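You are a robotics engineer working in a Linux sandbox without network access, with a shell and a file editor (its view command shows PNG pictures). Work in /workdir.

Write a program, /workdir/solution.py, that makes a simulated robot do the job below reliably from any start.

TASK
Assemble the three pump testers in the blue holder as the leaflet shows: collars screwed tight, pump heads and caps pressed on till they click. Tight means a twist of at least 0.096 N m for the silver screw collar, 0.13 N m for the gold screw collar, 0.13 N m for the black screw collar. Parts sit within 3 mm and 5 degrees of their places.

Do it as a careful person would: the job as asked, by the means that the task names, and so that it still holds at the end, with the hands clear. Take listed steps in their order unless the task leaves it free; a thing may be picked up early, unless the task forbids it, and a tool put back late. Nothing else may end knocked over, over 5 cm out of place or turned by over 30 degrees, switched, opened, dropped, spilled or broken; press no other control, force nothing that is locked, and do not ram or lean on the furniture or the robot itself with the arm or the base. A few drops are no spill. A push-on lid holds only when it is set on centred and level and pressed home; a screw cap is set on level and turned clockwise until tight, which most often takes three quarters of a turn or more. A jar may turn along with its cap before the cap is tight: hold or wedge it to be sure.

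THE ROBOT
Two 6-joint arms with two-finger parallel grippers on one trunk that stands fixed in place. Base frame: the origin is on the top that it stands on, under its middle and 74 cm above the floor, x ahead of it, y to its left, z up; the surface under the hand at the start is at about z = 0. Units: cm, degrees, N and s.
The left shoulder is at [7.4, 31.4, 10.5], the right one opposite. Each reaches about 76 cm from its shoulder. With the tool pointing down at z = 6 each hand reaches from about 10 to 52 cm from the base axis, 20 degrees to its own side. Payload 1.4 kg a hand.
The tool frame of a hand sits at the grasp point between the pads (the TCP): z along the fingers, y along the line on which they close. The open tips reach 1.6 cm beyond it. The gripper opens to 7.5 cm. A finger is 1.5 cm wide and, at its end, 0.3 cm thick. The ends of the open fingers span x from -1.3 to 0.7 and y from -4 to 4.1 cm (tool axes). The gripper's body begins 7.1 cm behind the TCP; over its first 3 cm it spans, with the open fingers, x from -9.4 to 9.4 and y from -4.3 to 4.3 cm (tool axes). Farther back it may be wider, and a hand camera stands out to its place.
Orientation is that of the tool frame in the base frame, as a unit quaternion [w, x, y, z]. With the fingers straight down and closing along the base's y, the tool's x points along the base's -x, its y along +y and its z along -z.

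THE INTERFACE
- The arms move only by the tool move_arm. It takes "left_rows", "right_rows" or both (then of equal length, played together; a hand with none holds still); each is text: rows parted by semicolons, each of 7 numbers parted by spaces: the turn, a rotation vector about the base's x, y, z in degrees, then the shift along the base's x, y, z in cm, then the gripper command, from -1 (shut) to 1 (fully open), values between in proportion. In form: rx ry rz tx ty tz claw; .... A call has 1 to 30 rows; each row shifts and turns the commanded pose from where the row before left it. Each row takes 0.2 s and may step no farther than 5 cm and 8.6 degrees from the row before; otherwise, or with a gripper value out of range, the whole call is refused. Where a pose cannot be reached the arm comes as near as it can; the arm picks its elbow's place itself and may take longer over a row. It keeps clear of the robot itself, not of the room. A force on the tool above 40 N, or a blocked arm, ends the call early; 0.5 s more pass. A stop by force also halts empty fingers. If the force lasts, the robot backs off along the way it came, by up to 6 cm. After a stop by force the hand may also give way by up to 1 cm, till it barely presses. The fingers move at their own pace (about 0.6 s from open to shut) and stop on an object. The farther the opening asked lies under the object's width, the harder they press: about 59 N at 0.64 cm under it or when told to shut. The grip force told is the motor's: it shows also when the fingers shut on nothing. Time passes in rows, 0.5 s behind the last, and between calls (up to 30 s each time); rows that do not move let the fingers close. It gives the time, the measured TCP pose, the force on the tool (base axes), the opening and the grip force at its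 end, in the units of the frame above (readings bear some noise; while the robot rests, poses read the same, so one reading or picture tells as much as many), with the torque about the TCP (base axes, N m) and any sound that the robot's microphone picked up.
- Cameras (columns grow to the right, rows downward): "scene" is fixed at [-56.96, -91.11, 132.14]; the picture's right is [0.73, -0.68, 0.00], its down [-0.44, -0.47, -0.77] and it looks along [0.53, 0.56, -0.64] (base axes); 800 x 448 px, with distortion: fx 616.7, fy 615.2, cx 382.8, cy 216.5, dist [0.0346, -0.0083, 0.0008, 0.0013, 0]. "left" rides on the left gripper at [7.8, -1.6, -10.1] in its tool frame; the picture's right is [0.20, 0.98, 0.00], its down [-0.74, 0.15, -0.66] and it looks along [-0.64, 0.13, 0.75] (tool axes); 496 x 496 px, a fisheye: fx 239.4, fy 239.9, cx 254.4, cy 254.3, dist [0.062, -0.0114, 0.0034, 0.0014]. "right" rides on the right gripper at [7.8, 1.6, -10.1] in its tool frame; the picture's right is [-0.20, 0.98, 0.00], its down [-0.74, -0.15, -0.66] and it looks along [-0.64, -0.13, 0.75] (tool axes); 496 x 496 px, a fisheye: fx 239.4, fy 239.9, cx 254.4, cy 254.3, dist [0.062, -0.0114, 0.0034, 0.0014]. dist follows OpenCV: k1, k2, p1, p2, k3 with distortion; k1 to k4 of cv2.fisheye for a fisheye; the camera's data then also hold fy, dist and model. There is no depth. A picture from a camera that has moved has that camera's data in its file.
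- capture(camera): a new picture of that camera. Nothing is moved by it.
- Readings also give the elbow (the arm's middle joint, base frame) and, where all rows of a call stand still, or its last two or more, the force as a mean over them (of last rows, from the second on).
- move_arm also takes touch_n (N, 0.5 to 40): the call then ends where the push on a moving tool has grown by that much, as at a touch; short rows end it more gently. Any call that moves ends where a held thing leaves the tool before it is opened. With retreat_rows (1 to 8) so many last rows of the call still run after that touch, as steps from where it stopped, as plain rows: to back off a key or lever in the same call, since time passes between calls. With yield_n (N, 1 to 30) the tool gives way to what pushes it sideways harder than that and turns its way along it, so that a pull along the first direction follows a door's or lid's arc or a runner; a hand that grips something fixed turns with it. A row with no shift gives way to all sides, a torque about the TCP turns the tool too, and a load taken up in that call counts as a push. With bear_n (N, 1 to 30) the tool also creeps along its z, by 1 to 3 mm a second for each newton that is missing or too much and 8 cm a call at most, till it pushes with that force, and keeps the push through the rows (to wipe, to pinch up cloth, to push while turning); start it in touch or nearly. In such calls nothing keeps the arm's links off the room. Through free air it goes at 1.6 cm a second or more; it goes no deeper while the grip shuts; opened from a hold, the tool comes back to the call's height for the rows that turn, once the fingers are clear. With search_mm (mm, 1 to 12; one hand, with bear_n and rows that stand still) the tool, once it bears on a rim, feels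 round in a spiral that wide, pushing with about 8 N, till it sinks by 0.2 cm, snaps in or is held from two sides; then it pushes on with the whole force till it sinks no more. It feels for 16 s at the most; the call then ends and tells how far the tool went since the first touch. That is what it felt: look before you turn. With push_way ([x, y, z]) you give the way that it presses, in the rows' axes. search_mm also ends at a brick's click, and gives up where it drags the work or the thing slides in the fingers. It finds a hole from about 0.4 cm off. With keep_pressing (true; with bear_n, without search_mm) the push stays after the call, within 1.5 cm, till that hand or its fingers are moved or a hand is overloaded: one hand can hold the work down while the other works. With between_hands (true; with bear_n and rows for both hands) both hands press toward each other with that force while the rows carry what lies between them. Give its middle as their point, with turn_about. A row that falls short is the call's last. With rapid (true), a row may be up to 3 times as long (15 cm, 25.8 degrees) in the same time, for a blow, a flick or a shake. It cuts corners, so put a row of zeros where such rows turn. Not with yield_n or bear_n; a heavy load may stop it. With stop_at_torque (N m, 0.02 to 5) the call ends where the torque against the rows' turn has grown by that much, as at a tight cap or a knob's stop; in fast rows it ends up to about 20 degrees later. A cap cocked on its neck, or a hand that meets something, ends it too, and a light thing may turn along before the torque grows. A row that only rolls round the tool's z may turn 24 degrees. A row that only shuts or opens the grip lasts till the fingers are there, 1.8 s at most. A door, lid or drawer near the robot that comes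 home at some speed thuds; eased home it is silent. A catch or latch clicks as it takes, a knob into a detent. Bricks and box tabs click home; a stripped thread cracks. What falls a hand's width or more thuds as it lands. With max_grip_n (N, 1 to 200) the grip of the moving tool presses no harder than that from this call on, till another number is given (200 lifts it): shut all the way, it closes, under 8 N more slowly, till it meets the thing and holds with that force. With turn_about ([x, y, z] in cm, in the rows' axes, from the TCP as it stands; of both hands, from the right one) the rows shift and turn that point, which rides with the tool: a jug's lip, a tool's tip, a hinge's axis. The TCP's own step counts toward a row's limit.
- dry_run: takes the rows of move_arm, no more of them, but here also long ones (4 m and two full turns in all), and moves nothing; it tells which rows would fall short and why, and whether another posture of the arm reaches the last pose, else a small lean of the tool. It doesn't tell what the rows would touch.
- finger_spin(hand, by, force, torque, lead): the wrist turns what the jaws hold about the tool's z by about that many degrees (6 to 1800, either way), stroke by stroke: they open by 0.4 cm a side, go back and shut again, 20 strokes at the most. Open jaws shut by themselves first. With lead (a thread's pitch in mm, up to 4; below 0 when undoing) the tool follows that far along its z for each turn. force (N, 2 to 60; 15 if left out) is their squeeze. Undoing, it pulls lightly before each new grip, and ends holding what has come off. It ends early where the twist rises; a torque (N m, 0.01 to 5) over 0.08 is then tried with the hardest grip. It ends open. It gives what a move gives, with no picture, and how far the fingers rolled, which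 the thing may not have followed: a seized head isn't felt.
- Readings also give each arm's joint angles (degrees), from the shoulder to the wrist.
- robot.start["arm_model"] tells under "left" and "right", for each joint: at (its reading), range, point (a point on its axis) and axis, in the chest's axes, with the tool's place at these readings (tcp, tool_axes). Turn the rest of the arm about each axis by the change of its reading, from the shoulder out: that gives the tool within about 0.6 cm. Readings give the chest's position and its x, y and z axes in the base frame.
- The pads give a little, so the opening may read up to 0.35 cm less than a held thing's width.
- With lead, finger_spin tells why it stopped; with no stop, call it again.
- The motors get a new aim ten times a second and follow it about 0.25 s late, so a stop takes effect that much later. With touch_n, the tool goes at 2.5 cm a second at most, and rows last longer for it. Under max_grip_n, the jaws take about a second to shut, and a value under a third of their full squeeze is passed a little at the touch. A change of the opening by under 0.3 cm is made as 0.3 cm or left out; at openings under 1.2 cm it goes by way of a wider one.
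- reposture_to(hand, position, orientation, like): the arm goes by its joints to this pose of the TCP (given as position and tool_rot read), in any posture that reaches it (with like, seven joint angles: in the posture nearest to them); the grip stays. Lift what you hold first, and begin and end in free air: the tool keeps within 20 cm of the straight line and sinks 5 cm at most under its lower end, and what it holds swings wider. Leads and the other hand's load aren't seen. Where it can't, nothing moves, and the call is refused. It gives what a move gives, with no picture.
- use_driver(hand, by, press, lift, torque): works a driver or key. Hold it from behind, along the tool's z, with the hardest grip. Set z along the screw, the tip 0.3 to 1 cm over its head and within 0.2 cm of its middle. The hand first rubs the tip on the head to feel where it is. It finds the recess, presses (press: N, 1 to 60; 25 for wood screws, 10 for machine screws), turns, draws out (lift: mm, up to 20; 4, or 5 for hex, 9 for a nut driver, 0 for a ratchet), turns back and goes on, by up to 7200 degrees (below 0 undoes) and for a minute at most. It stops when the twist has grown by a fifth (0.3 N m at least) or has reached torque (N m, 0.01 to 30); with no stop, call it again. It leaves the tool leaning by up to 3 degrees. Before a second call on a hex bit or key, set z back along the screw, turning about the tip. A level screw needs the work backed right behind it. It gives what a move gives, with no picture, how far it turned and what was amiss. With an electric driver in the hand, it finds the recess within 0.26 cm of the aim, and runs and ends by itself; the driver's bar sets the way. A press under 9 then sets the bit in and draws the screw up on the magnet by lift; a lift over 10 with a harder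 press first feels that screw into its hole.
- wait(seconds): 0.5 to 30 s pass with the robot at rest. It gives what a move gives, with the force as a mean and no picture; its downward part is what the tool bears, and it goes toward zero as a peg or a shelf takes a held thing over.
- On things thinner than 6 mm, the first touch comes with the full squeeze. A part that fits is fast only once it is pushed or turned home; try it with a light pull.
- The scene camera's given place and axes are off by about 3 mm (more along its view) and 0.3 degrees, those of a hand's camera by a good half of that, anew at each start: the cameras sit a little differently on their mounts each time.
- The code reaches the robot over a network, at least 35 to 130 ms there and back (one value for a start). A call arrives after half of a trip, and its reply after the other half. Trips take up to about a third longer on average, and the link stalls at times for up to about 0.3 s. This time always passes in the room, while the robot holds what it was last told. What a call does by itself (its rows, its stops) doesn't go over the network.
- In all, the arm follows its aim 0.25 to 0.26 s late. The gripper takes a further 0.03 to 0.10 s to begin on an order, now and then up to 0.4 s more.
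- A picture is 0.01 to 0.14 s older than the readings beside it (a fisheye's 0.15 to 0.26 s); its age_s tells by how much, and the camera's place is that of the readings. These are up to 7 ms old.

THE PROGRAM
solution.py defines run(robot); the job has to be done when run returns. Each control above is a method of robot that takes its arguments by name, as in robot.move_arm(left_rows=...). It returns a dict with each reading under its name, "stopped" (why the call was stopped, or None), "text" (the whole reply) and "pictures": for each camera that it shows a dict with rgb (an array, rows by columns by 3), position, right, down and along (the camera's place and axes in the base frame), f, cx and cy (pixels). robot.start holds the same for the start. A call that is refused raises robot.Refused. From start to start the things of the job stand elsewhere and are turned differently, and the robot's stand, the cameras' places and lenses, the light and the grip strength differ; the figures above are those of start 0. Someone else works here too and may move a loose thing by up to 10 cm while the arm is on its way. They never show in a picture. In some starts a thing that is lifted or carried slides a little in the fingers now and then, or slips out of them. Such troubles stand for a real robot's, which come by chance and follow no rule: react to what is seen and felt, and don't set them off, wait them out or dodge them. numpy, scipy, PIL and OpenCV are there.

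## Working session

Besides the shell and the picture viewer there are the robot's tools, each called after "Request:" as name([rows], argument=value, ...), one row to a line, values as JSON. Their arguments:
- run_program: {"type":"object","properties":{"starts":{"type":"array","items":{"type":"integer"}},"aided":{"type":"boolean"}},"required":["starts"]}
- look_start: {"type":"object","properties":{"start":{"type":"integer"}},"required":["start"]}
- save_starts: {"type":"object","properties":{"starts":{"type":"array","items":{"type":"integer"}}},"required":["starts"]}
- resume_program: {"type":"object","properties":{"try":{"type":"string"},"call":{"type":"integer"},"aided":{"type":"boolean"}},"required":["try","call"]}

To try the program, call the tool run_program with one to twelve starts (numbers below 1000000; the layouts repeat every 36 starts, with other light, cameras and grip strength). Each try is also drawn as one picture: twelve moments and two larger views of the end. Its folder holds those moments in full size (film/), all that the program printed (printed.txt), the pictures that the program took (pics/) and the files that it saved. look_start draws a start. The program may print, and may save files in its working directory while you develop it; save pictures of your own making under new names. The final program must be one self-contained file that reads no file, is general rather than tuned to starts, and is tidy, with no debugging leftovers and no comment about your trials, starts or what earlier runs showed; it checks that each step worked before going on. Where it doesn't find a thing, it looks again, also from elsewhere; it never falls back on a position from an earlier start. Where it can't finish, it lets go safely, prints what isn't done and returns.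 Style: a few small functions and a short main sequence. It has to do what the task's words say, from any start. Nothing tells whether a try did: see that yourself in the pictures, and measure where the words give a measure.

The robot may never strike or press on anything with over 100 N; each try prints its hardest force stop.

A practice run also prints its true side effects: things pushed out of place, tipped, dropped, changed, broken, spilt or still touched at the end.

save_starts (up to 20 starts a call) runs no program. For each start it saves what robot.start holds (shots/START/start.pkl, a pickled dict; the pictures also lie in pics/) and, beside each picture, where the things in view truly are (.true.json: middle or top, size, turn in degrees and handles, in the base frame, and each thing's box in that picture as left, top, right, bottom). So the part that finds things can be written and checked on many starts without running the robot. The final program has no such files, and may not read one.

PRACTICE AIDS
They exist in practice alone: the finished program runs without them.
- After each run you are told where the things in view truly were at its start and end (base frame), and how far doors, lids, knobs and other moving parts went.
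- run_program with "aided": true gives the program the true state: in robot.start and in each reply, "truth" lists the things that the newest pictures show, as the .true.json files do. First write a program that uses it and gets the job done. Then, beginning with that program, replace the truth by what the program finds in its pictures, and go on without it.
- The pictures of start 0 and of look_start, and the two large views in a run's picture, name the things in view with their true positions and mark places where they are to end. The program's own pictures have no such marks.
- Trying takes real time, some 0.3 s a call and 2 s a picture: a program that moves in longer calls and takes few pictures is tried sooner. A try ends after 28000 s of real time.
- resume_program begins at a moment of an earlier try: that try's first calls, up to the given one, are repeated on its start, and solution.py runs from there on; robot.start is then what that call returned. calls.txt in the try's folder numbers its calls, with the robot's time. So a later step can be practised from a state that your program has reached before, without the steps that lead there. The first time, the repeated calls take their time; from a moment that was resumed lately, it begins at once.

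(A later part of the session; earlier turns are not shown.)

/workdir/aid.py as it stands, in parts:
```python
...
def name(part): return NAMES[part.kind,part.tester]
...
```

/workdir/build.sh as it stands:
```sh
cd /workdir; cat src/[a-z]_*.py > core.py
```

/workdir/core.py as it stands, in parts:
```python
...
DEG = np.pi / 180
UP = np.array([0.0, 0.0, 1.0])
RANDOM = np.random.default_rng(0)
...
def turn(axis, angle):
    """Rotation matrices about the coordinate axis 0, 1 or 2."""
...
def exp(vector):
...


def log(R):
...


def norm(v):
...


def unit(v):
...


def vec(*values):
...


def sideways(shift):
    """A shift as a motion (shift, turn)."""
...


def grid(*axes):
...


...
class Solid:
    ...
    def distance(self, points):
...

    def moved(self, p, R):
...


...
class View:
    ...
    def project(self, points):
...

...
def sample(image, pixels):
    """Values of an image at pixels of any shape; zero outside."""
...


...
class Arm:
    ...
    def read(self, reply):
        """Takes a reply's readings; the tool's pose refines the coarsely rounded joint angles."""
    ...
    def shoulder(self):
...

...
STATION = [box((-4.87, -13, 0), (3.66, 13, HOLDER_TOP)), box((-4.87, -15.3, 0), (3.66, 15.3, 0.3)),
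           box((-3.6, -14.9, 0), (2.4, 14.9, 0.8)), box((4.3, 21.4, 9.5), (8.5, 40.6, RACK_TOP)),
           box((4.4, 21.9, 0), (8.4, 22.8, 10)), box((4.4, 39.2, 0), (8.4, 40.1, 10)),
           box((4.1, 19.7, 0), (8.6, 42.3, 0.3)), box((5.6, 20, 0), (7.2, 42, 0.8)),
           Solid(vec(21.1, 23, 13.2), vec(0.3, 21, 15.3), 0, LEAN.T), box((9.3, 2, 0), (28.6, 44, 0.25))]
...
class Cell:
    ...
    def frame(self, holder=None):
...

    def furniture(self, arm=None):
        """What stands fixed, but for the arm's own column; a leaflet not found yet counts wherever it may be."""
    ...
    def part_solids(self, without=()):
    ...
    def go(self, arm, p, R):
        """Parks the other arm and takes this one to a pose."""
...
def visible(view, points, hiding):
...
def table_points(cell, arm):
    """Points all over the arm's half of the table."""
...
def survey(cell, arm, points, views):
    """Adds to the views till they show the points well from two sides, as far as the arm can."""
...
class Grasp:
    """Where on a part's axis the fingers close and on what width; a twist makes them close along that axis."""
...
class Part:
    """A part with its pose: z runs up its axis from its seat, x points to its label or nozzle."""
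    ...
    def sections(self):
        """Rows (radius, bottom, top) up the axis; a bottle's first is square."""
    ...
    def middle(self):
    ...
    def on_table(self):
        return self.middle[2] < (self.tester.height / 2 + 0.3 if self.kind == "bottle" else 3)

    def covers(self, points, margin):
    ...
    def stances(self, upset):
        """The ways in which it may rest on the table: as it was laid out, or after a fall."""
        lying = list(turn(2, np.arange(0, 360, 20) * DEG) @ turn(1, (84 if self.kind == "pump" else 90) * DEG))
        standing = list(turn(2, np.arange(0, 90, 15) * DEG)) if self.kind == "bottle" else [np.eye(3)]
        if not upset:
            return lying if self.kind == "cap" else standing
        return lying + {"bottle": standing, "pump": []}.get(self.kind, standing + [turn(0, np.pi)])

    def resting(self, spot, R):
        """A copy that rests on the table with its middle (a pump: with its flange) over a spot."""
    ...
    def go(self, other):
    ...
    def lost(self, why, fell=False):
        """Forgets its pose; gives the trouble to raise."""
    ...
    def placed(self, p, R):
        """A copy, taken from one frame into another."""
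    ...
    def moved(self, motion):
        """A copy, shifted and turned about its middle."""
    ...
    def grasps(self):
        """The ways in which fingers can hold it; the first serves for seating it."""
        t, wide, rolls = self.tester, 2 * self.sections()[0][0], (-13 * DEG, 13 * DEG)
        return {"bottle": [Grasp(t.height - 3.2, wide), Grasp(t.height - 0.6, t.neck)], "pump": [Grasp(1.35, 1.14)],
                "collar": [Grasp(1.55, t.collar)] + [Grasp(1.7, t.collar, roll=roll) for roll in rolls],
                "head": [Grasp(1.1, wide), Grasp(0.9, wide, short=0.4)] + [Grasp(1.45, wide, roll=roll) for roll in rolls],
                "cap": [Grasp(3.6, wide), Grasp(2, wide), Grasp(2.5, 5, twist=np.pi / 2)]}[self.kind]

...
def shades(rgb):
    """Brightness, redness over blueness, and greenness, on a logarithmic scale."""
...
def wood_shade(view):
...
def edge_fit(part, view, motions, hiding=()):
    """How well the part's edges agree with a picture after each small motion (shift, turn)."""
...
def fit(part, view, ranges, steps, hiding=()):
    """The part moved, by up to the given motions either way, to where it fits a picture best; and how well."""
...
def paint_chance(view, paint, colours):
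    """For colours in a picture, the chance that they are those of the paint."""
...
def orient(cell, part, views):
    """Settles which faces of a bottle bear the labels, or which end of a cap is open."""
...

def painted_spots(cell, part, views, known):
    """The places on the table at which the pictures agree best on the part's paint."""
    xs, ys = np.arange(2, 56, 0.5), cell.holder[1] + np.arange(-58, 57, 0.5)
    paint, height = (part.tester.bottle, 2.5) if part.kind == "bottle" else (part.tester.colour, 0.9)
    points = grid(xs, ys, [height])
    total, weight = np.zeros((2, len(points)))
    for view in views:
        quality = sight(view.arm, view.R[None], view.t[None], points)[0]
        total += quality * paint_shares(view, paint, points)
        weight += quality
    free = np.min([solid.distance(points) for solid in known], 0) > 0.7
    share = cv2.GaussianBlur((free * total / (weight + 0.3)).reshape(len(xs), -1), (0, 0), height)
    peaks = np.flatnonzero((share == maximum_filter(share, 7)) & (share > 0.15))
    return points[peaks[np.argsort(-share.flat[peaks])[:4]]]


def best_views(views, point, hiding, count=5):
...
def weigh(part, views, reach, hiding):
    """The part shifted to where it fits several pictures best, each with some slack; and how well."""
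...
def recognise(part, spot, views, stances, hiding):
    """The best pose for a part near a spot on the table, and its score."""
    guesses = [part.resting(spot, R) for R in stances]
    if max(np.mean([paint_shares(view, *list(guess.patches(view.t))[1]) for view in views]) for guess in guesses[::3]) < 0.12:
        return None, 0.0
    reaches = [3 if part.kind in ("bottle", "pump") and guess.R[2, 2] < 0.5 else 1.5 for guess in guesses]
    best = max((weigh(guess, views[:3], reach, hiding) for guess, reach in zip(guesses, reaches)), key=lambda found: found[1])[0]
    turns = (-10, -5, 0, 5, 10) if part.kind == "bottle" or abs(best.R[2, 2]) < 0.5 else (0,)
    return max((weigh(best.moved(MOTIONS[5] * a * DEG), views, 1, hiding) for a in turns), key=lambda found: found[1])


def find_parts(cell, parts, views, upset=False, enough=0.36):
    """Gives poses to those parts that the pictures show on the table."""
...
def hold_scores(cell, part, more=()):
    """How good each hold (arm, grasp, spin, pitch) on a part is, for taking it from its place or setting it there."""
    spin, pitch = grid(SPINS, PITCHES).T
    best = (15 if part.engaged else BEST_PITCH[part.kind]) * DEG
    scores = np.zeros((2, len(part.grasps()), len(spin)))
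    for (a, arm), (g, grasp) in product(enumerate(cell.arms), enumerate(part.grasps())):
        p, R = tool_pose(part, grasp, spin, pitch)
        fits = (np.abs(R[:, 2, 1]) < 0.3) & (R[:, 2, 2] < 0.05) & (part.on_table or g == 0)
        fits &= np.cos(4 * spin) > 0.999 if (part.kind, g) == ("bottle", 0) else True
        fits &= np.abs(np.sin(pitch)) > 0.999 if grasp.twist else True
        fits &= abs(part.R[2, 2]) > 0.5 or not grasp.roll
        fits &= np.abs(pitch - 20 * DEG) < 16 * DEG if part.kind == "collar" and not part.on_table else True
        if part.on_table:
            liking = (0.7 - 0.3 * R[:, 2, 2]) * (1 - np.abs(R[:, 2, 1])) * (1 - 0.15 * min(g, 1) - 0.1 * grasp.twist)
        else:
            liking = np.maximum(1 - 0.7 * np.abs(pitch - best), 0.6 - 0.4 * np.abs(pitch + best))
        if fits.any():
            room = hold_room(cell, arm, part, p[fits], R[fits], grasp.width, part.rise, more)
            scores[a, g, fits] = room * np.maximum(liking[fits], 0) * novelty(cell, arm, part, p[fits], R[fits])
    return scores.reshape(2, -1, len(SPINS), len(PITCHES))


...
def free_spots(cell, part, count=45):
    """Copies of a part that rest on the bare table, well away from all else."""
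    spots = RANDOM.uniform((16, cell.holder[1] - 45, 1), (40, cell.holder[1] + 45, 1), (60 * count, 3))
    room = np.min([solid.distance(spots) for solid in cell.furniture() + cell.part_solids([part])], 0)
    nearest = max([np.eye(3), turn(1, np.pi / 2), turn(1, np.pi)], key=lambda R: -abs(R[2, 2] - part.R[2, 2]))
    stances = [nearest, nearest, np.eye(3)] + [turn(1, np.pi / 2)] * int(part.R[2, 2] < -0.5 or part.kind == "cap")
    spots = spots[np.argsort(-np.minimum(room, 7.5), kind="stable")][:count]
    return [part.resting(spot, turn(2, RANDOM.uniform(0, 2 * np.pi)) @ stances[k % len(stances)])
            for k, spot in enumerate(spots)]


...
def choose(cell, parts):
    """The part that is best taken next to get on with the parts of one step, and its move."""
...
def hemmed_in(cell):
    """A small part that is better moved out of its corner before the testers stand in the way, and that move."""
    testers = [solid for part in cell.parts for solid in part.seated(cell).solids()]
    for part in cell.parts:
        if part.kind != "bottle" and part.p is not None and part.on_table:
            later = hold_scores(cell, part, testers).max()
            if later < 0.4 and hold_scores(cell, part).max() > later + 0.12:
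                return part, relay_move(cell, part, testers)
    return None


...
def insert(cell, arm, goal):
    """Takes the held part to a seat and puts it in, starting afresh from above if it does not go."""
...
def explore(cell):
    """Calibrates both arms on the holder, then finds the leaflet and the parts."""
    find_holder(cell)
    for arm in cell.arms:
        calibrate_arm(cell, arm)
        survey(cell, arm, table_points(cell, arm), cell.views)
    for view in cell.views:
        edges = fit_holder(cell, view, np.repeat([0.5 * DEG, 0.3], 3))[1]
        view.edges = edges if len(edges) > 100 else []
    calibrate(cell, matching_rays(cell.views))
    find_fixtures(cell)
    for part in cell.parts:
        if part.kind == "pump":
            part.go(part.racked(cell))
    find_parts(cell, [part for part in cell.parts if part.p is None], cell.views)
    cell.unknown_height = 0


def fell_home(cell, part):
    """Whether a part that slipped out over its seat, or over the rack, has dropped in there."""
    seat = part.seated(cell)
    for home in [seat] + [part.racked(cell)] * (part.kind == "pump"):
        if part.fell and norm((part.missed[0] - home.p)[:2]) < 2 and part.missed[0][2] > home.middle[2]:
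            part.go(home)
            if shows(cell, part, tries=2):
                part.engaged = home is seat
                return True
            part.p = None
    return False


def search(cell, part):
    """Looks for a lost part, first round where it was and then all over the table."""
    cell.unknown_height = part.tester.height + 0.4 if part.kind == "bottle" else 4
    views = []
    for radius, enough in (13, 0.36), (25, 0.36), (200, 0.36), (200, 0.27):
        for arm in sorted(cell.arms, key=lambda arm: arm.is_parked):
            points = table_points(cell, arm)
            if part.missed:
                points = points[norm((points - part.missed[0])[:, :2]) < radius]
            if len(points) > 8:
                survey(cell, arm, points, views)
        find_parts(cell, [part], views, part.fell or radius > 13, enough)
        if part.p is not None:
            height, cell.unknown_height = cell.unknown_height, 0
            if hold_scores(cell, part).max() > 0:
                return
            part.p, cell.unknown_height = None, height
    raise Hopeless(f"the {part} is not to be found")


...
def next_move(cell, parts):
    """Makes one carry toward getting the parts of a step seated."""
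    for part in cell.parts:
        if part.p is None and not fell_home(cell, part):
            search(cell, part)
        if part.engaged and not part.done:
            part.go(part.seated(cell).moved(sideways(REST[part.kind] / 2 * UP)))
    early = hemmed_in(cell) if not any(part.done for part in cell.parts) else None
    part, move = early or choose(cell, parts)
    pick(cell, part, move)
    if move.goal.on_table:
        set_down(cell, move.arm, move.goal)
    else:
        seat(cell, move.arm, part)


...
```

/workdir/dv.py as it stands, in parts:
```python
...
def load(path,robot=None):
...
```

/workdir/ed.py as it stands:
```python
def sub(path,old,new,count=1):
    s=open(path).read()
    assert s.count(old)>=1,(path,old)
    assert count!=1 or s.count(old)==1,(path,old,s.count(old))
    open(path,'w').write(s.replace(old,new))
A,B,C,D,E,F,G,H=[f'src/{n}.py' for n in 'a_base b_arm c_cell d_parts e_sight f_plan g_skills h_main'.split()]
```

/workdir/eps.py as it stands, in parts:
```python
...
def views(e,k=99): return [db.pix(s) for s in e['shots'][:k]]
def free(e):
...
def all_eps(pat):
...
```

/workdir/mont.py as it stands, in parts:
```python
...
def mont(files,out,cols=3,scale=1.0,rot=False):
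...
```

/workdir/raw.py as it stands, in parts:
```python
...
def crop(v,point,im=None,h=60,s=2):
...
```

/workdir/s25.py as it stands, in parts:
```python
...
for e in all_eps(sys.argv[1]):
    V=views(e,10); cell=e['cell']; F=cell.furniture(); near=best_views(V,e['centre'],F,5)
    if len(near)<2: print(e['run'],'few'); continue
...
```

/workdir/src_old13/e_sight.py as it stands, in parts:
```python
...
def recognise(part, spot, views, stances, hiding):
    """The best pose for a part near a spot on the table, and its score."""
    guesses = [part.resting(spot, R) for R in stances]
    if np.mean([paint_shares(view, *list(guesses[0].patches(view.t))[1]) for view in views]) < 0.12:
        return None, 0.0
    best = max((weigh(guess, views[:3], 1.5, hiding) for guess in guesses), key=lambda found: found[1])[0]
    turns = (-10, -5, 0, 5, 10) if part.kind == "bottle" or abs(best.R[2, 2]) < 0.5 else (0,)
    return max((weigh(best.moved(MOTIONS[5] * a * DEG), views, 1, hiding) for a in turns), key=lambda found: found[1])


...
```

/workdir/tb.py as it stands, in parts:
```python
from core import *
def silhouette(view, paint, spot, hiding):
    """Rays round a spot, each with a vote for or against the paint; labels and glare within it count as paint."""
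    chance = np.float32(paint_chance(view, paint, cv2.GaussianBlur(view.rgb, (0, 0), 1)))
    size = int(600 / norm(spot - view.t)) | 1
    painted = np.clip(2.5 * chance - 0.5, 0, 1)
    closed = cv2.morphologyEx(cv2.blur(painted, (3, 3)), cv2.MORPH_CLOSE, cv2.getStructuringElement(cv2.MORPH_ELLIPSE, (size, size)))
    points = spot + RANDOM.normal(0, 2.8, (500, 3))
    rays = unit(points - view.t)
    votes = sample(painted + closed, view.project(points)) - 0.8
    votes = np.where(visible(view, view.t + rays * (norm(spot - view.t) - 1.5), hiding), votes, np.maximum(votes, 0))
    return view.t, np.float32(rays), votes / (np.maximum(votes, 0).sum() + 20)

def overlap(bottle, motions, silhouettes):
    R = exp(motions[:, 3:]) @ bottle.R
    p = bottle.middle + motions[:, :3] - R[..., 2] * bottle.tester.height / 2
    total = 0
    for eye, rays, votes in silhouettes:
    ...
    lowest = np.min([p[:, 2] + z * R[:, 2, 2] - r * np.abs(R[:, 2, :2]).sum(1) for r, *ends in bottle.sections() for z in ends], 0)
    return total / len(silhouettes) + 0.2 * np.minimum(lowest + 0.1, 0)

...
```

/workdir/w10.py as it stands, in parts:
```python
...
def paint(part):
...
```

```bash
cd /workdir && cat > s26.py <<'EOF'
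from eps import *
from raw import crop,draw
import mont,tb
ims=[]
for e in all_eps(sys.argv[1]):
    if e['run'][-3:]+e['name'][0] not in sys.argv[2:]: continue
    V=views(e,10); near=best_views(V,e['centre'],e['cell'].furniture(),4)
    for v in near+[near[-1]]*(4-len(near)):
        P=paint_chance(v,e['part'].tester.bottle,cv2.GaussianBlur(v.rgb,(0,0),1))
        ims+=[crop(v,e['centre'],h=90,s=0.92),crop(v,e['centre'],np.uint8(np.dstack([P*255]*3)),h=90,s=0.92)]
        print(e['name'],wood_shade(v),np.median(shades(sample(v.rgb,v.project(e['centre']+RANDOM.normal(0,0.8,(50,3))))),0)-wood_shade(v))
    free(e)
mont.mont(ims,'v/a.png',8)
EOF
python3 s26.py 044 156s 156c 147f 159f 144s 149c
```

```text
serum bottle [4.63 1.35 0.27] [ 0.63 -1.12 -0.33]
serum bottle [4.7  1.33 0.26] [-0.67 -1.23 -2.  ]
serum bottle [4.63 1.38 0.29] [-0.52 -1.25 -1.75]
serum bottle [4.61 1.35 0.28] [-0.44 -1.11 -1.32]
foundation bottle [4.64 1.41 0.39] [ 0.44 -0.57 -0.24]
foundation bottle [4.72 1.45 0.41] [ 0.06  0.38 -0.15]
foundation bottle [4.79 1.41 0.39] [ 0.04  0.42 -0.14]
foundation bottle [4.73 1.45 0.41] [ 0.02  0.29 -0.24]
cleanser bottle [4.57 1.17 0.36] [ 0.9  -1.23 -0.25]
cleanser bottle [4.63 1.26 0.36] [-0.03 -1.56  0.79]
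cleanser bottle [4.71 1.13 0.34] [-0.2  -1.21  0.78]
cleanser bottle [4.55 1.12 0.32] [-0.12 -0.85  0.62]
serum bottle [4.91 1.33 0.29] [-0.6  -0.46 -2.07]
serum bottle [4.89 1.29 0.28] [-0.69 -0.91 -2.2 ]
serum bottle [4.95 1.26 0.27] [-0.7  -1.15 -1.95]
serum bottle [4.9  1.26 0.27] [-0.63  0.5  -0.1 ]
cleanser bottle [4.79 1.39 0.3 ] [-0.07 -1.56  0.82]
cleanser bottle [4.83 1.31 0.28] [-0.15 -1.43  0.81]
cleanser bottle [4.86 1.28 0.27] [-0.01 -0.87 -0.03]
cleanser bottle [4.86 1.28 0.27] [-0.02 -0.95  0.06]
foundation bottle [4.67 1.15 0.26] [-0.47 -0.83 -0.26]
foundation bottle [4.57 1.18 0.27] [-0.18  0.4  -0.42]
foundation bottle [4.73 1.18 0.28] [-0.2   0.36 -0.22]
foundation bottle [4.6 1.  0.3] [ 0.01  0.36 -0.17]
bad runs/044_start161/shots.pkl
```

View /workdir/v/a.png

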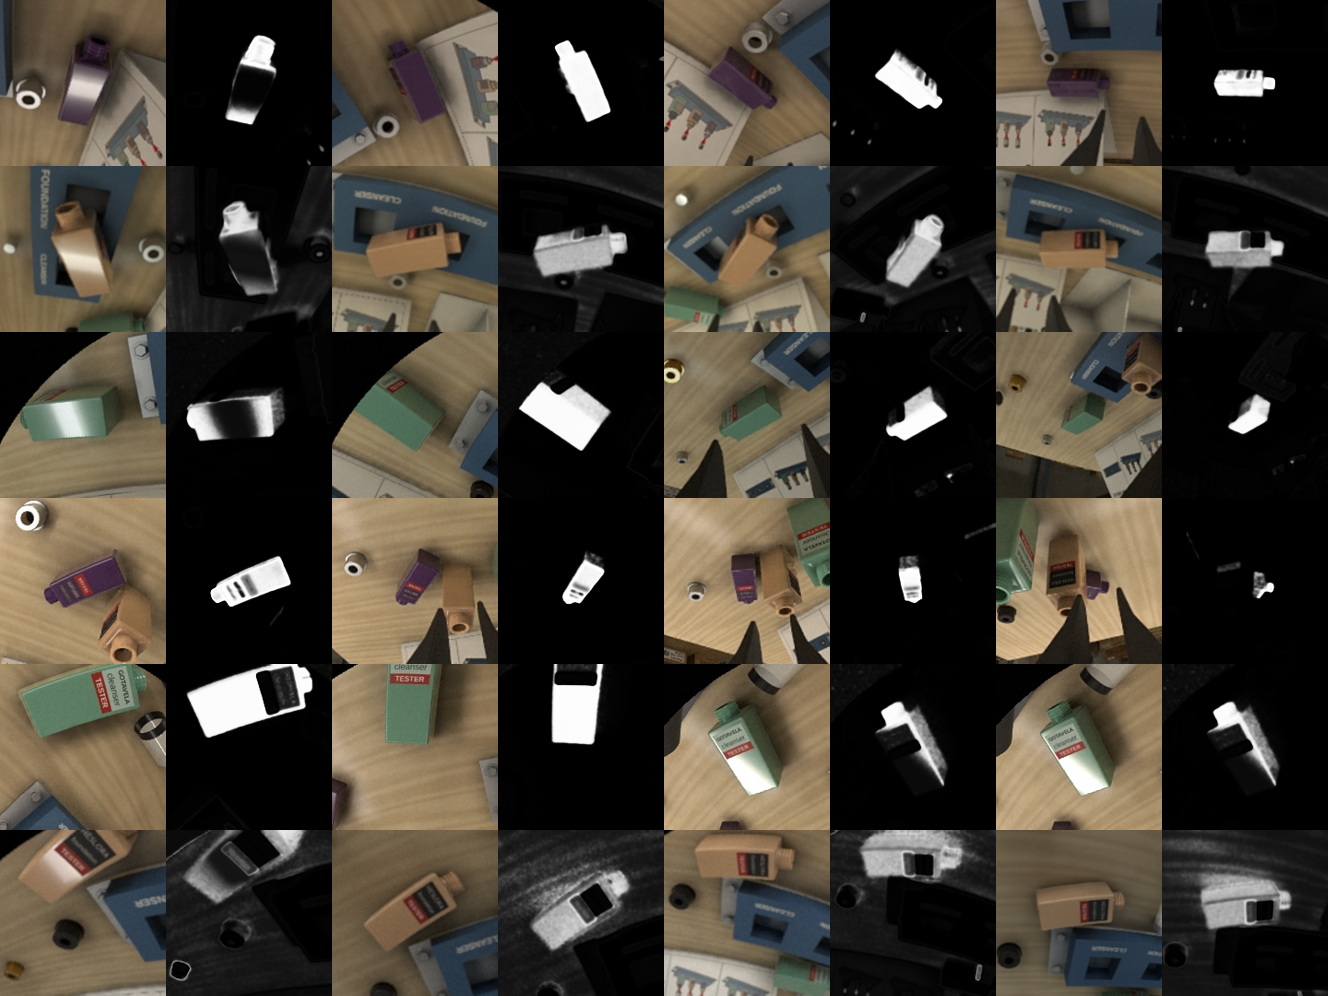

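```bash
cd /workdir && python3 - <<'EOF'
s=open('tb.py').read()
a=s.index('def silhouette'); b=s.index('def overlap')
s=s[:a]+'''def silhouette(view, paint, spot, hiding):
    """Rays round a spot, each with its vote on whether it meets the paint. Labels and glare count for little."""
    points = spot + RANDOM.normal(0, 2.8, (600, 3))
    rays, colours = unit(points - view.t), sample(cv2.GaussianBlur(view.rgb, (0, 0), 1), view.project(points))
    own, wood, blue = (paint_chance(view, name, colours) for name in (paint, "wood", "blue"))
    votes = np.clip(2.5 * own - 0.5, 0, 1.1) - 0.7 * (wood + blue) - 0.1
    shown = visible(view, view.t + rays * (norm(spot - view.t) - 1.5), hiding)
    return view.t, np.float32(rays), np.where(shown, votes, np.maximum(votes, 0))

'''+s[b:]
s=s.replace("return total / len(silhouettes) +","return total / (sum(np.maximum(votes, 0).sum() + 30 for _, _, votes in silhouettes)) +")
open('tb.py','w').write(s)
s=open('s25.py').read()
s=s.replace("F=cell.furniture();","F=cell.furniture()+cell.part_solids([p for p in cell.parts if p.kind!='bottle']);").replace("<6]","<12]")
open('s25.py','w').write(s)
EOF
python3 s25.py 044
```

```text
144 found 3 1.1s err [-0.09 -0.05  0.5 ] tilt 64 64 roll 2 1.30 1.30 1.09 1.18 1.32 1.13 1.33 1.06
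144 clean 3 1.1s err [0.17 0.04 0.12] tilt 90 90 roll 5 1.55 1.52 1.36 1.36 1.50 1.36 1.51 1.35
144 serum 5 1.8s err [ 0.01  0.05 -0.11] tilt 90 91 roll 5 1.28 1.13 1.12 1.05 1.32 1.16 1.30 1.17
146 serum 5 1.9s err [ 0.14  0.09 -0.29] tilt 95 96 roll 4 1.38 1.39 1.14 1.16 1.39 1.17 1.41 1.14
146 found 5 2.0s err [-0.16  0.11  0.11] tilt 90 90 roll 3 1.03 1.04 1.26 1.26 1.27 1.05 1.27 1.08
146 clean 5 1.9s err [-0.03  0.03  0.21] tilt 90 89 roll 2 1.28 1.29 1.16 1.16 1.32 1.18 1.32 1.15
147 clean 4 1.7s err [ 0.25  0.1  -0.06] tilt 90 90 roll 1 1.36 1.33 1.23 1.13 1.35 1.23 1.36 1.24
147 found 4 1.5s err [-0.08 -0.02 -0.01] tilt 90 89 roll 4 1.24 1.22 1.12 1.07 1.21 1.08 1.23 1.14
147 serum 3 1.1s err [-0.3   0.08  0.27] tilt 90 88 roll 1 1.28 1.31 1.09 1.18 1.33 1.17 1.31 1.18
149 found 2 0.8s err [0.13 0.1  0.08] tilt 90 89 roll 4 1.20 0.96 1.10 1.03 1.23 1.08 1.18 1.10
149 serum 5 1.9s err [-0.05 -0.09  0.22] tilt 90 90 roll 0 1.36 1.27 1.17 1.10 1.38 1.17 1.38 1.15
149 clean 4 1.6s err [-0.09 -0.03  0.08] tilt 90 90 roll 0 1.37 1.05 1.16 0.94 1.41 1.14 1.39 1.14
150 clean 5 2.0s err [ 0.02 -0.05 -0.03] tilt 90 91 roll 1 1.42 1.15 1.25 1.24 1.46 1.24 1.46 1.24
150 serum 5 1.9s err [-0.12 -0.02  0.01] tilt 90 89 roll 2 1.33 1.32 1.03 1.00 1.32 1.10 1.32 1.02
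150 found 2 0.9s err [-0.26 -0.11 -0.06] tilt 91 89 roll 6 1.12 1.12 0.88 0.75 1.11 0.82 1.13 0.80
152 serum 4 1.3s err [ 0.04 -0.02  0.12] tilt 90 93 roll 1 1.39 1.35 1.17 1.16 1.39 1.16 1.41 1.18
152 found 2 0.7s err [-0.06  0.01  0.35] tilt 90 88 roll 1 1.42 1.43 1.17 1.18 1.40 1.17 1.45 1.18
152 clean 3 1.1s err [0.11 0.05 0.31] tilt 90 89 roll 1 1.33 1.40 1.19 1.17 1.39 1.28 1.41 1.28
153 found 5 2.0s err [-0.16 -0.05 -0.08] tilt 90 90 roll 0 1.24 1.07 0.98 0.85 1.23 1.11 1.23 0.99
153 clean 4 1.4s err [ 0.08  0.06 -0.1 ] tilt 90 90 roll 1 1.47 1.27 1.21 1.24 1.44 1.21 1.43 1.21
153 serum 5 2.0s err [ 0.02  0.02 -0.15] tilt 90 90 roll 2 1.30 1.25 1.13 1.01 1.29 1.09 1.32 1.01
155 serum 4 1.6s err [-0.05 -0.04  0.06] tilt 0 0 roll 0 1.16 1.00 0.94 0.98 1.17 1.00 1.15 0.95
155 found 5 1.9s err [-0.1   0.08 -0.11] tilt 90 91 roll 0 1.09 1.05 0.92 0.94 1.10 0.96 1.12 0.88
155 clean 3 1.1s err [0.03 0.01 0.14] tilt 90 91 roll 1 1.43 1.36 1.22 1.23 1.43 1.23 1.43 1.25
156 serum 4 1.5s err [-0.16 -0.22  0.03] tilt 90 90 roll 2 1.31 1.19 1.04 1.01 1.30 1.03 1.27 1.02
156 found 5 2.0s err [-0.17 -0.24 -0.08] tilt 90 90 roll 1 1.30 0.86 1.09 1.07 1.27 1.06 1.29 1.06
156 clean 3 1.3s err [-0.16 -0.08  0.1 ] tilt 90 88 roll 3 1.33 1.11 1.17 1.00 1.33 1.05 1.27 1.14
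158 clean 4 1.5s err [-0.19 -0.    0.12] tilt 90 90 roll 1 1.19 1.20 1.42 1.40 1.38 1.21 1.43 1.21
158 found 5 2.0s err [ 0.05 -0.05  0.02] tilt 121 120 roll 5 1.26 1.27 1.08 1.09 1.28 1.10 1.27 1.10
158 serum 5 2.0s err [-0.04  0.06 -0.17] tilt 52 51 roll 0 1.23 1.24 1.12 1.10 1.26 1.12 1.25 1.13
159 clean 5 2.2s err [-0.04 -0.   -0.06] tilt 88 90 roll 5 1.29 1.32 1.23 1.22 1.33 1.22 1.31 1.23
159 found 5 1.8s err [-0.16  0.07 -0.02] tilt 90 91 roll 2 1.08 1.08 0.88 0.82 1.08 0.91 1.10 0.83
159 serum 5 2.1s err [-0.03 -0.01 -0.03] tilt 90 89 roll 2 1.25 1.32 1.09 1.02 1.31 1.03 1.32 1.11
bad runs/044_start161/shots.pkl
```

```bash
cd /workdir && cat > /tmp/e.py <<'EOF'
import sys;sys.path.insert(0,'/workdir')
from ed import *
sub(D,'''        return self.middle[2] < (self.tester.height / 2 + 0.3 if self.kind == "bottle" else 3)
''','''        return self.toppled or self.middle[2] < (self.tester.height / 2 + 0.3 if self.kind == "bottle" else 3)

    @property
    def toppled(self):
        return self.kind == "bottle" and self.R[2, 2] < 0.95
''')
sub(D,'''        return {"bottle": [Grasp(t.height - 3.2, wide), Grasp(t.height - 0.6, t.neck)], "pump": [Grasp(1.35, 1.14)],
''','''        return {"bottle": [Grasp(t.height - 3.2, wide), Grasp(t.height - 0.6, t.neck), Grasp(t.height - 2.3, wide),
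                           Grasp(t.height / 2 - 1.2, wide), Grasp(0.9, wide)], "pump": [Grasp(1.35, 1.14)],
''')
sub(F,'''        fits = (np.abs(R[:, 2, 1]) < 0.3) & (R[:, 2, 2] < 0.05) & (part.on_table or g == 0)
        fits &= np.cos(4 * spin) > 0.999 if (part.kind, g) == ("bottle", 0) else True
''','''        fits = (np.abs(R[:, 2, 1]) < (0.72 if part.toppled else 0.3)) & (R[:, 2, 2] < 0.05) & (part.on_table or g == 0)
        fits &= np.cos(4 * spin) > 0.999 if part.kind == "bottle" and grasp.width == part.tester.width else True
''')
EOF
python3 /tmp/e.py; sh build.sh
cat > s27.py <<'EOF'
from eps import *
import time
G={(r,n):g for r,n,k,g in pickle.load(open('s25.pkl','rb'))}
def snap(g):
    z=g.R[:,2]; up=g.R.T@UP; k=np.abs(up).argmax(); near=np.eye(3)[k]*np.sign(up[k])
    R=exp(np.cross(g.R@near,UP))@g.R
    R=exp(np.cross(R@near,UP))@R
    r=g.resting(g.middle,R)
    return r if abs(up[k])>0.98 and abs(r.middle[2]-g.middle[2])<0.6 else g
if __name__=='__main__':
  for e in all_eps(sys.argv[1]):
    cell,part=e['cell'],e['part']; cell.unknown_height=0; part.go(snap(G[e['run'],e['name']]))
    for p in cell.parts:
        x=e['shots'][-1]['truth'].get(aid.name(p))
        if p is not part and p.p is not None and x and p.kind!='bottle' and p.kind!='pump': p.p=p.p+(np.array(x['centre'])-e['shots'][0]['off']-p.middle)*vec(1,1,0)
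    t=time.time(); a=hold_scores(cell,part).max((0,2,3)); cell.leeway=0.85; b=hold_scores(cell,part).max((0,2,3)); cell.leeway=0.25
    cell.parts=[part]; c=hold_scores(cell,part).max((0,2,3))
    print(e['run'][-3:],e['name'][:5],part.middle-cell.holder*vec(1,1,0),part.R[:,2],a,'lee',b.max().round(2),'alone',c.max().round(2),f'{(time.time()-t)/3:.1f}s')
EOF
python3 s27.py 044
```

```text
144 found [-23.69 -13.85   4.  ] [-0.62 -0.65  0.44] [0.58 0.   0.14 0.78 0.8 ] lee 0.89 alone 0.82 0.2s
144 clean [-9.13  1.24  2.1 ] [ 0.04  1.   -0.  ] [0.6  0.85 0.5  0.58 0.64] lee 0.97 alone 0.85 0.2s
144 serum [ 10.01 -11.45   1.5 ] [ 0.03  1.   -0.  ] [0.04 0.25 0.   0.09 0.14] lee 0.56 alone 0.25 0.2s
146 serum [ 4.54 -9.91  4.31] [ 0.77 -0.64 -0.1 ] [0.   0.68 0.   0.   0.15] lee 0.8 alone 0.8 0.1s
146 found [ 5.64 -0.59  1.75] [0.04 1.   0.  ] [0.   0.04 0.   0.   0.  ] lee 0.31 alone 0.04 0.1s
146 clean [-11.93  -2.57   2.1 ] [-0.11  0.99  0.  ] [1.   0.85 0.85 0.85 0.85] lee 1.0 alone 1.0 0.2s
147 clean [  7.55 -20.5    2.1 ] [ 0.81  0.59 -0.  ] [0.88 0.16 0.43 0.85 0.85] lee 1.0 alone 0.88 0.2s
147 found [ 0.42 -3.72  4.99] [-0.42  0.91  0.02] [0.65 0.63 0.57 0.53 0.55] lee 0.93 alone 0.65 0.2s
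147 serum [-17.1   18.98   1.5 ] [-0.99  0.11  0.  ] [0.42 0.33 0.32 0.5  0.66] lee 0.84 alone 0.66 0.1s
149 found [ -8.67 -14.8    1.75] [-0.61  0.8   0.  ] [0.98 0.85 0.85 0.67 0.63] lee 1.0 alone 0.98 0.2s
149 serum [-16.45   6.31   1.5 ] [-0.13  0.99  0.  ] [1.   0.85 0.85 0.85 0.85] lee 1.0 alone 1.0 0.2s
149 clean [  0.61 -23.13   2.1 ] [-0.2  -0.98  0.  ] [1.   0.85 0.85 0.85 0.85] lee 1.0 alone 1.0 0.1s
150 clean [-10.18 -23.35   2.1 ] [-0.71 -0.71 -0.  ] [1.   0.85 0.85 0.85 0.85] lee 1.0 alone 1.0 0.2s
150 serum [ -6.52 -17.12   1.5 ] [-0.72  0.7   0.  ] [0.   0.85 0.46 0.   0.  ] lee 0.85 alone 0.85 0.2s
150 found [ 7.34 13.69  1.75] [-0.16  0.99  0.  ] [0.   0.5  0.   0.07 0.3 ] lee 0.59 alone 0.5 0.1s
152 serum [ -2.16 -30.22   1.5 ] [ 0.73 -0.69 -0.  ] [0.98 0.1  0.64 0.85 0.85] lee 1.0 alone 1.0 0.1s
152 found [-18.46 -13.79   1.75] [-0.98 -0.2   0.  ] [1.   0.77 0.85 0.84 0.62] lee 1.0 alone 1.0 0.2s
152 clean [-16.19 -32.95   2.1 ] [-0.14  0.99 -0.  ] [0.46 0.19 0.18 0.39 0.85] lee 0.85 alone 0.85 0.1s
153 found [ 8.74 -2.15  1.75] [ 0.39 -0.92  0.  ] [0.26 0.18 0.08 0.6  0.36] lee 0.82 alone 0.6 0.2s
153 clean [  1.08 -31.54   2.1 ] [ 0.88 -0.48  0.  ] [1.   0.85 0.85 0.85 0.85] lee 1.0 alone 1.0 0.1s
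153 serum [  9.22 -12.28   1.5 ] [ 0.93  0.36 -0.  ] [0.7  0.   0.22 0.84 0.54] lee 0.98 alone 0.84 0.1s
155 serum [ -4.35 -26.44   4.1 ] [ 0. -0.  1.] [1.   0.85 0.85 0.85 0.59] lee 1.0 alone 1.0 0.3s
155 found [  8.1  -28.12   1.75] [ 0.36 -0.93  0.  ] [0.68 0.45 0.44 0.85 0.26] lee 1.0 alone 0.85 0.1s
155 clean [-15.07 -39.99   2.1 ] [-0.52 -0.85 -0.  ] [1.   0.85 0.85 0.85 0.85] lee 1.0 alone 1.0 0.1s
156 serum [ -5.26 -36.02   1.5 ] [ 0.73 -0.69  0.  ] [1.   0.85 0.85 0.41 0.  ] lee 1.0 alone 1.0 0.1s
156 found [  5.83 -36.64   1.75] [ 0.59 -0.81  0.  ] [0.72 0.28 0.4  0.85 0.85] lee 1.0 alone 0.85 0.1s
156 clean [-14.36 -19.78   2.1 ] [-0.92  0.39  0.  ] [0.74 0.1  0.48 0.84 0.85] lee 0.98 alone 0.85 0.1s
158 clean [ -2.89 -29.6    2.1 ] [-0.17 -0.99 -0.  ] [1.   0.85 0.85 0.85 0.85] lee 1.0 alone 1.0 0.2s
158 found [-7.95 -7.45  3.32] [-0.83 -0.24 -0.5 ] [0.24 0.06 0.03 0.56 0.66] lee 0.78 alone 0.92 0.2s
158 serum [ 11.76 -17.64   3.43] [ 0.69 -0.37  0.62] [0.47 0.3  0.27 0.7  0.84] lee 0.84 alone 0.84 0.2s
159 clean [ 9.96 -0.1   2.1 ] [-0.11  0.99  0.  ] [0.75 0.72 0.7  0.73 0.07] lee 1.0 alone 0.75 0.1s
159 found [ -8.86 -12.83   1.75] [-0.21  0.98 -0.  ] [0.86 0.85 0.82 0.54 0.72] lee 1.0 alone 0.86 0.2s
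159 serum [5.67 1.59 1.5 ] [ 0.1   0.99 -0.  ] [0. 0. 0. 0. 0.] lee 0.25 alone 0.16 0.1s
bad runs/044_start161/shots.pkl
```

```bash
cd /workdir && cat > /tmp/e.py <<'EOF'
import sys;sys.path.insert(0,'/workdir')
from ed import *
sub(D,'''        return lying + {"bottle": standing, "pump": []}.get(self.kind, standing + [turn(0, np.pi)])
''','''        return lying if self.kind == "pump" else lying + standing + [turn(0, np.pi)]
''')
sub(E,'''def painted_spots(cell, part, views, known):
    """The places on the table at which the pictures agree best on the part's paint."""
    xs, ys = np.arange(2, 56, 0.5), cell.holder[1] + np.arange(-58, 57, 0.5)
    paint, height = (part.tester.bottle, 2.5) if part.kind == "bottle" else (part.tester.colour, 0.9)
    points = grid(xs, ys, [height])
''','''def painted_spots(cell, part, views, known, height=None):
    """The places, at a height over the table, at which the pictures agree best on the part's paint."""
    xs, ys = np.arange(2, 56, 0.5), cell.holder[1] + np.arange(-58, 57, 0.5)
    paint, size = (part.tester.bottle, 2.5) if part.kind == "bottle" else (part.tester.colour, 0.9)
    points = grid(xs, ys, [height or size])
''')
sub(E,'''.reshape(len(xs), -1), (0, 0), height)''','''.reshape(len(xs), -1), (0, 0), size)''')
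sub(E,'''    reaches = [3 if part.kind in ("bottle", "pump") and guess.R[2, 2] < 0.5 else 1.5 for guess in guesses]
    best = max((weigh(guess, views[:3], reach, hiding) for guess, reach in zip(guesses, reaches)), key=lambda found: found[1])[0]
''','''    best = max((weigh(guess, views[:3], 1.5, hiding) for guess in guesses), key=lambda found: found[1])[0]
''')
open(E,'a').write('''

# ---------------------------------------------------------------- seeing a bottle that has tumbled

def silhouette(view, paint, spot, hiding):
    """An eye, rays round a spot, and their votes on whether they meet the paint. Labels and glare count for little."""
    points = spot + RANDOM.normal(0, 2.8, (600, 3))
    rays, colours = unit(points - view.t), sample(cv2.GaussianBlur(view.rgb, (0, 0), 1), view.project(points))
    own, wood, blue = (paint_chance(view, name, colours) for name in (paint, "wood", "blue"))
    votes = np.clip(2.5 * own - 0.5, 0, 1.1) - 0.7 * (wood + blue) - 0.1
    shown = visible(view, view.t + rays * (norm(spot - view.t) - 1.5), hiding)
    return view.t, np.float32(rays), np.where(shown, votes, np.maximum(votes, 0))


def overlap(bottle, motions, silhouettes):
    """How well a bottle covers its silhouettes, and stays above the table, after each motion."""
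    R, total = exp(motions[:, 3:]) @ bottle.R, 0
    p = bottle.middle + motions[:, :3] - R[..., 2] * bottle.tester.height / 2
    for eye, rays, votes in silhouettes:
        start, ways = np.float32((eye - p)[:, None] @ R).transpose(2, 0, 1), np.float32(R).transpose(2, 0, 1) @ rays.T + 1e-9
        hit = False
        for r, foot, top in bottle.sections():
            a, b = ((np.float32(corner)[:, None, None] - start) / ways for corner in ((-r, -r, foot), (r, r, top)))
            hit |= np.minimum(a, b).max(0) < np.maximum(a, b).min(0)
        total += hit @ votes
    lowest = np.min([p[:, 2] + z * R[:, 2, 2] - r * np.abs(R[:, 2, :2]).sum(1) for r, *ends in bottle.sections() for z in ends], 0)
    return total / sum(np.maximum(votes, 0).sum() + 30 for *_, votes in silhouettes) + 0.2 * np.minimum(lowest + 0.1, 0)


def evolve(part, score, widest, narrowest, motions=np.zeros((96, 6))):
    """The part after the best motion that turns up as the best ones are varied less and less."""
    for spread in np.geomspace(widest, narrowest, 8):
        best = motions[np.argsort(-score(part, motions))[:len(motions) // 8]].repeat(8, 0)
        noise = RANDOM.normal(0, spread, best.shape) * (np.arange(len(best)) % 8 > 0)[:, None]
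        motions = np.c_[best[:, :3] + noise[:, :3], log(exp(0.3 * noise[:, 3:]) @ exp(best[:, 3:]))]
    return part.moved(motions[0])


def tumbled(cell, bottle, spot, views):
    """The pose of any kind in which a bottle near a spot fits the pictures best, and its score."""
    hiding = [solid for solid in cell.furniture() + cell.part_solids([bottle]) if solid.distance(spot) < 12]
    if len(views := best_views(views, spot, [solid for solid in hiding if solid.distance(spot) > 0.5])) < 2:
        return None, 0.0

    def covering(guess, motions):
        return overlap(guess, motions, silhouettes)

    def fitting(guess, motions):
        return covering(guess, motions) + np.mean([edge_fit(guess, view, motions, hiding) for view in views], 0)

    def refined(guess):
        guess = evolve(evolve(guess, covering, 0.7, 0.1), fitting, 0.3, 0.05)
        edges = [fit(guess, view, [sideways(0.3 * way) for way in view.R.T[:2]], (7, 7), hiding)[1] for view in views]
        return guess, covering(guess, np.zeros((1, 6)))[0] + np.mean(edges)

    best = Part(bottle.kind, bottle.tester, spot - bottle.tester.height / 2 * UP, np.eye(3))
    silhouettes = [silhouette(view, bottle.tester.bottle, spot, hiding) for view in views]
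    best = evolve(best, covering, 1.2, 0.2, RANDOM.normal(0, 1.5, (600, 6)))
    silhouettes = [silhouette(view, bottle.tester.bottle, best.middle, hiding) for view in views]
    for rolls in (0, np.pi / 4), (0,), (0,):
        flipped = Part(best.kind, best.tester, best.p + best.R[:, 2] * best.sections()[0][2], best.R @ turn(0, np.pi))
        guesses = [guess.moved(np.r_[0, 0, 0, roll * guess.R[:, 2]]) for guess in (best, flipped) for roll in rolls]
        best, score = max(map(refined, guesses), key=lambda found: found[1])
    return settled(cell, best), score


def settled(cell, bottle):
    """A bottle that about rests on the table with a face, put exactly so; any other as it is."""
    up = bottle.R[2]
    face = np.round(up) * (np.abs(up) > 0.98)
    if not face.any() or STATION[0].moved(*cell.frame()).distance(bottle.middle * vec(1, 1, 0)) == 0:
        return bottle
    flat = bottle.resting(bottle.middle, Rotation.align_vectors([UP], [bottle.R @ face])[0].as_matrix() @ bottle.R)
    return flat if abs(flat.middle[2] - bottle.middle[2]) < 0.6 else bottle
''')
sub(F,'''        fits &= np.abs(np.sin(pitch)) > 0.999 if grasp.twist else True
''','''        fits &= (pitch > 0) & (pitch < 100 * DEG) if part.toppled and grasp.width == part.tester.neck else True
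        fits &= np.abs(np.sin(pitch)) > 0.999 if grasp.twist else True
''')
sub(F,'''    nearest = max([np.eye(3), turn(1, np.pi / 2), turn(1, np.pi)], key=lambda R: -abs(R[2, 2] - part.R[2, 2]))
    stances = [nearest, nearest, np.eye(3)] + [turn(1, np.pi / 2)] * int(part.R[2, 2] < -0.5 or part.kind == "cap")
''','''    nearest = max([np.eye(3), turn(1, np.pi / 2), turn(1, np.pi)], key=lambda R: -abs(R[2, 2] - part.R[2, 2]))
    stances = [nearest, nearest, np.eye(3)] + [turn(1, np.pi / 2)] * int(part.R[2, 2] < -0.5 or part.kind == "cap")
    if part.toppled:
        stances = [np.eye(3), turn(1, np.pi / 2), turn(0, np.pi / 2)]
''')
sub(H,'''    cell.unknown_height = 0


def fell_home''','''    cell.unknown_height, cell.views = 0, []


def fell_home''')
sub(H,'''        if part.fell and norm((part.missed[0] - home.p)[:2]) < 2 and part.missed[0][2] > home.middle[2]:
''','''        if norm((part.missed[0] - home.p)[:2]) < 2 and part.missed[0][2] > home.middle[2]:
''')
sub(H,'''def search(cell, part):
''','''def look_round(cell, centre, radius, views):
    """Adds to the views till they show the table round a point."""
    for arm in sorted(cell.arms, key=lambda arm: arm.is_parked):
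        points = table_points(cell, arm)
        points = points[norm((points - centre)[:, :2]) < radius]
        if len(points) > 8:
            survey(cell, arm, points, views)


def find_bottle(cell, bottle, views):
    """Gives a pose to a bottle, however it has come to lie, if its paint shows in the pictures."""
    spots = [spot for height in (2, 5) for spot in painted_spots(cell, bottle, views, cell.furniture(), height)[:2]]
    guess, score = max((tumbled(cell, bottle, spot, views) for spot in spots), key=lambda found: found[1], default=(None, 0))
    if score > 0.6:
        for arm in sorted(cell.arms, key=lambda arm: abs(arm.shoulder[1] - guess.p[1])):
            survey(cell, arm, guess.middle + grid(*[(-3, 0, 3)] * 2, (0, 2)), views)
        guess, score = tumbled(cell, bottle, guess.middle, views)
    if score > 0.85:
        bottle.go(guess)
        orient(cell, bottle, views)


def follow_knocks(cell, fallen, views):
    """Looks for the loose parts round a fallen one that the pictures no longer show at their places."""
    for part in cell.parts:
        if part is not fallen and part.p is not None and part.on_table and norm(part.middle - fallen.middle) < 22:
            hiding, before = cell.furniture() + cell.part_solids([part]), part.placed(np.zeros(3), np.eye(3))
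            if len(near := best_views(views, part.middle, hiding, 3)) > 1 and weigh(part, near, 0.75, hiding)[1] < 0.33:
                part.lost("is knocked away", fell=True)
                if part.kind != "bottle":
                    find_parts(cell, [part], views, True, 0.45)
                    part.go(before if part.p is None else part)


def search(cell, part):
''')
sub(H,'''        for arm in sorted(cell.arms, key=lambda arm: arm.is_parked):
            points = table_points(cell, arm)
            if part.missed:
                points = points[norm((points - part.missed[0])[:, :2]) < radius]
            if len(points) > 8:
                survey(cell, arm, points, views)
        find_parts(cell, [part], views, part.fell or radius > 13, enough)
        if part.p is not None:
            height, cell.unknown_height = cell.unknown_height, 0
            if hold_scores(cell, part).max() > 0:
                return
''','''        look_round(cell, *(part.missed[0], radius) if part.missed else (UP, 200), views)
        if part.kind == "bottle":
            find_bottle(cell, part, views)
        else:
            find_parts(cell, [part], views, part.fell or radius > 13, enough)
        if part.p is not None:
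            height, cell.unknown_height = cell.unknown_height, 0
            if part.kind == "bottle":
                return follow_knocks(cell, part, views)
            if hold_scores(cell, part).max() > 0:
                return
''')
sub(H,'''    for part in cell.parts:
        if part.p is None and not fell_home(cell, part):
            search(cell, part)
        if part.engaged''','''    while part := next((part for part in cell.parts if part.p is None), None):
        if not (part.fell and part.kind != "bottle" and fell_home(cell, part)):
            search(cell, part)
    for part in parts:
        if part.engaged''')
sub(H,'''    part, move = early or choose(cell, parts)
''','''    part, move = early or choose(cell, [part for part in parts if part.fell] or parts)
''')
EOF
python3 /tmp/e.py; sh build.sh
cat > s28.py <<'EOF'
from eps import *
import time,core
core.survey=lambda *a:None
for e in all_eps(sys.argv[1]):
    cell,part=e['cell'],e['part']; cell.unknown_height=0; V=views(e,12); out=[]; t=time.time()
    for height in (2,5):
        for s in painted_spots(cell,part,V,cell.furniture(),height)[:2]:
            g,sc=tumbled(cell,part,s,V); out.append(f'{norm(s-e["centre"]):.1f}>{-1 if g is None else norm(g.middle-e["centre"]):.1f}:{sc:.2f}')
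    print(e['run'][-3:],e['name'][:5],len(V),*out,f'{time.time()-t:.0f}s',end=' | ')
    find_bottle(cell,part,V)
    if part.p is not None:
        print('sure %.1f'%part.sureness,end=' ')
        def err(p):
            x=e['shots'][len(V)-1]['truth'].get(aid.name(p))
            return 99 if p.p is None else norm(np.array(x['centre'])-e['shots'][0]['off']-p.middle) if x else 0
        b={p:err(p) for p in cell.parts if p is not part}
        follow_knocks(cell,part,V)
        print(*[f'{p}: {b[p]:.1f}>{err(p):.1f}{"K" if p.fell else ""}' for p in b if p.fell and p.missed and len(p.missed)==1 and p.missed[0][2]<6 or b[p]>1 or err(p)>1],end='')
    print(flush=True)
    free(e)
EOF
timeout 560 python3 s28.py 044_start14
```

```text
144 found 8 1.5>0.6:1.36 38.9>40.6:0.04 1.9>0.5:1.35 3s | sure 3.1 
144 clean 3 1.8>0.1:1.56 3.4>0.2:1.53 2s | sure 3.3 foundation bottle: 2.8>2.8K
144 serum 5 1.6>0.1:1.31 3.9>0.0:1.28 4s | sure 4.5 foundation bottle: 2.8>2.8K serum collar: 4.5>0.1K
146 serum 12 3.4>0.2:1.39 2.4>0.1:1.33 4s | sure 10.1 
146 found 8 2.3>0.2:1.19 57.3>58.1:0.77 3.5>0.2:1.17 52.4>-1.0:0.00 5s | sure 4.3 serum bottle: 1.9>99.0K
146 clean 12 2.4>0.1:1.35 3.8>0.1:1.34 4.7>0.1:1.33 6s | sure 11.2 serum bottle: 1.9>99.0K foundation cap: 5.0>0.0K
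147 clean 4 2.5>0.3:1.35 4.3>0.2:1.37 4s | sure 5.0 
147 found 12 6.6>0.1:1.14 28.0>40.7:0.26 2.1>0.1:1.29 2.4>0.2:1.24 7s | sure 5.1 
147 serum 3 0.7>0.3:1.33 3.6>0.3:1.29 2s | sure 4.3 foundation bottle: 26.5>26.5K
149 found 3 3.9>0.2:1.18 2.6>0.2:1.18 3.3>0.2:1.19 6.4>0.1:1.18 3s | sure 1.8 
149 serum 12 0.6>0.2:1.38 3.6>0.1:1.39 4s | sure 8.4 foundation head: 6.2>6.2
149 clean 4 3.0>0.2:1.37 4.0>0.2:1.27 3.2>-1.0:0.00 4.4>0.2:1.42 4s | sure 3.6 serum bottle: 129.3>129.3K foundation head: 6.2>6.2
```

```bash
cd /workdir && timeout 570 python3 s28.py 044_start15
```

```text
150 clean 6 2.1>0.1:1.45 4.2>0.1:1.46 4s | sure 5.8 
150 serum 12 1.7>0.2:1.34 3.8>0.1:1.34 4s | sure 7.9 serum cap: 5.2>0.2K
150 found 5 2.8>0.2:1.17 4.3>0.2:1.24 12.9>0.3:1.08 5s | sure 1.6 serum head: 1.9>0.3K serum cap: 5.2>5.2 cleanser cap: 4.3>0.3K
152 serum 6 0.8>0.1:1.40 4.0>0.1:1.41 3s | sure 3.4 
152 found 4 2.3>0.1:1.31 20.6>39.0:0.27 3.9>0.1:1.30 3s | sure 1.9 cleanser collar: 2.1>0.1K
152 clean 4 1.6>0.1:1.41 4.5>0.2:1.33 3.8>0.1:1.41 4.2>0.1:1.41 4s | sure 2.6 foundation bottle: 1.4>1.4K serum collar: 2.6>0.1K cleanser collar: 2.1>2.1
153 found 12 2.5>0.2:1.25 27.3>45.5:0.09 4.8>0.2:1.23 5s | sure 11.3 
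153 clean 8 1.8>0.1:1.48 4.6>0.0:1.39 4.3>-1.0:0.00 3s | sure 5.3 
153 serum 8 1.9>0.0:1.35 4.4>0.0:1.36 4s | sure 11.3 cleanser cap: 12.6>12.6K
155 serum 5 2.9>0.2:1.18 1.1>0.1:1.20 3s | sure 3.1 
155 found 8 3.0>0.1:1.10 4.5>0.1:1.10 27.7>-1.0:0.00 4s | sure 11.3 
155 clean 3 3.0>0.0:1.41 4.7>0.0:1.39 4.6>-1.0:0.00 2s | sure 5.0 foundation bottle: 1.6>1.6K
156 serum 7 1.6>0.1:1.33 4.6>0.2:1.20 3s | sure 4.8 
156 found 8 3.5>0.4:1.31 6.2>0.3:1.31 43.1>-1.0:0.00 4s | sure 3.0 
156 clean 3 1.8>0.1:1.30 3.5>-1.0:0.00 3.8>0.2:1.32 5.1>0.0:1.18 3s | sure 3.8 
158 clean 6 1.4>0.2:1.47 3.6>0.2:1.47 4s | sure 2.4 
158 found 12 1.4>0.1:1.30 26.1>32.6:0.80 2.3>0.1:1.33 20.9>41.2:0.30 7s | sure 9.5 
158 serum 12 2.2>0.0:1.25 5.3>-1.0:0.00 1.8>0.2:1.26 4s | sure 13.3 foundation bottle: 110.6>110.6K
159 clean 12 2.1>0.2:1.35 3.3>0.2:1.35 4s | sure 9.7 serum head: 13.0>0.6K
159 found 12 3.1>0.1:1.17 3.2>0.1:1.10 3.6>0.2:1.08 5.5>0.2:1.15 8s | sure 11.9 serum head: 13.0>0.6K
159 serum 12 0.9>0.1:1.22 3.8>0.5:1.14 4s | sure 6.6 serum head: 13.0>0.6K
```

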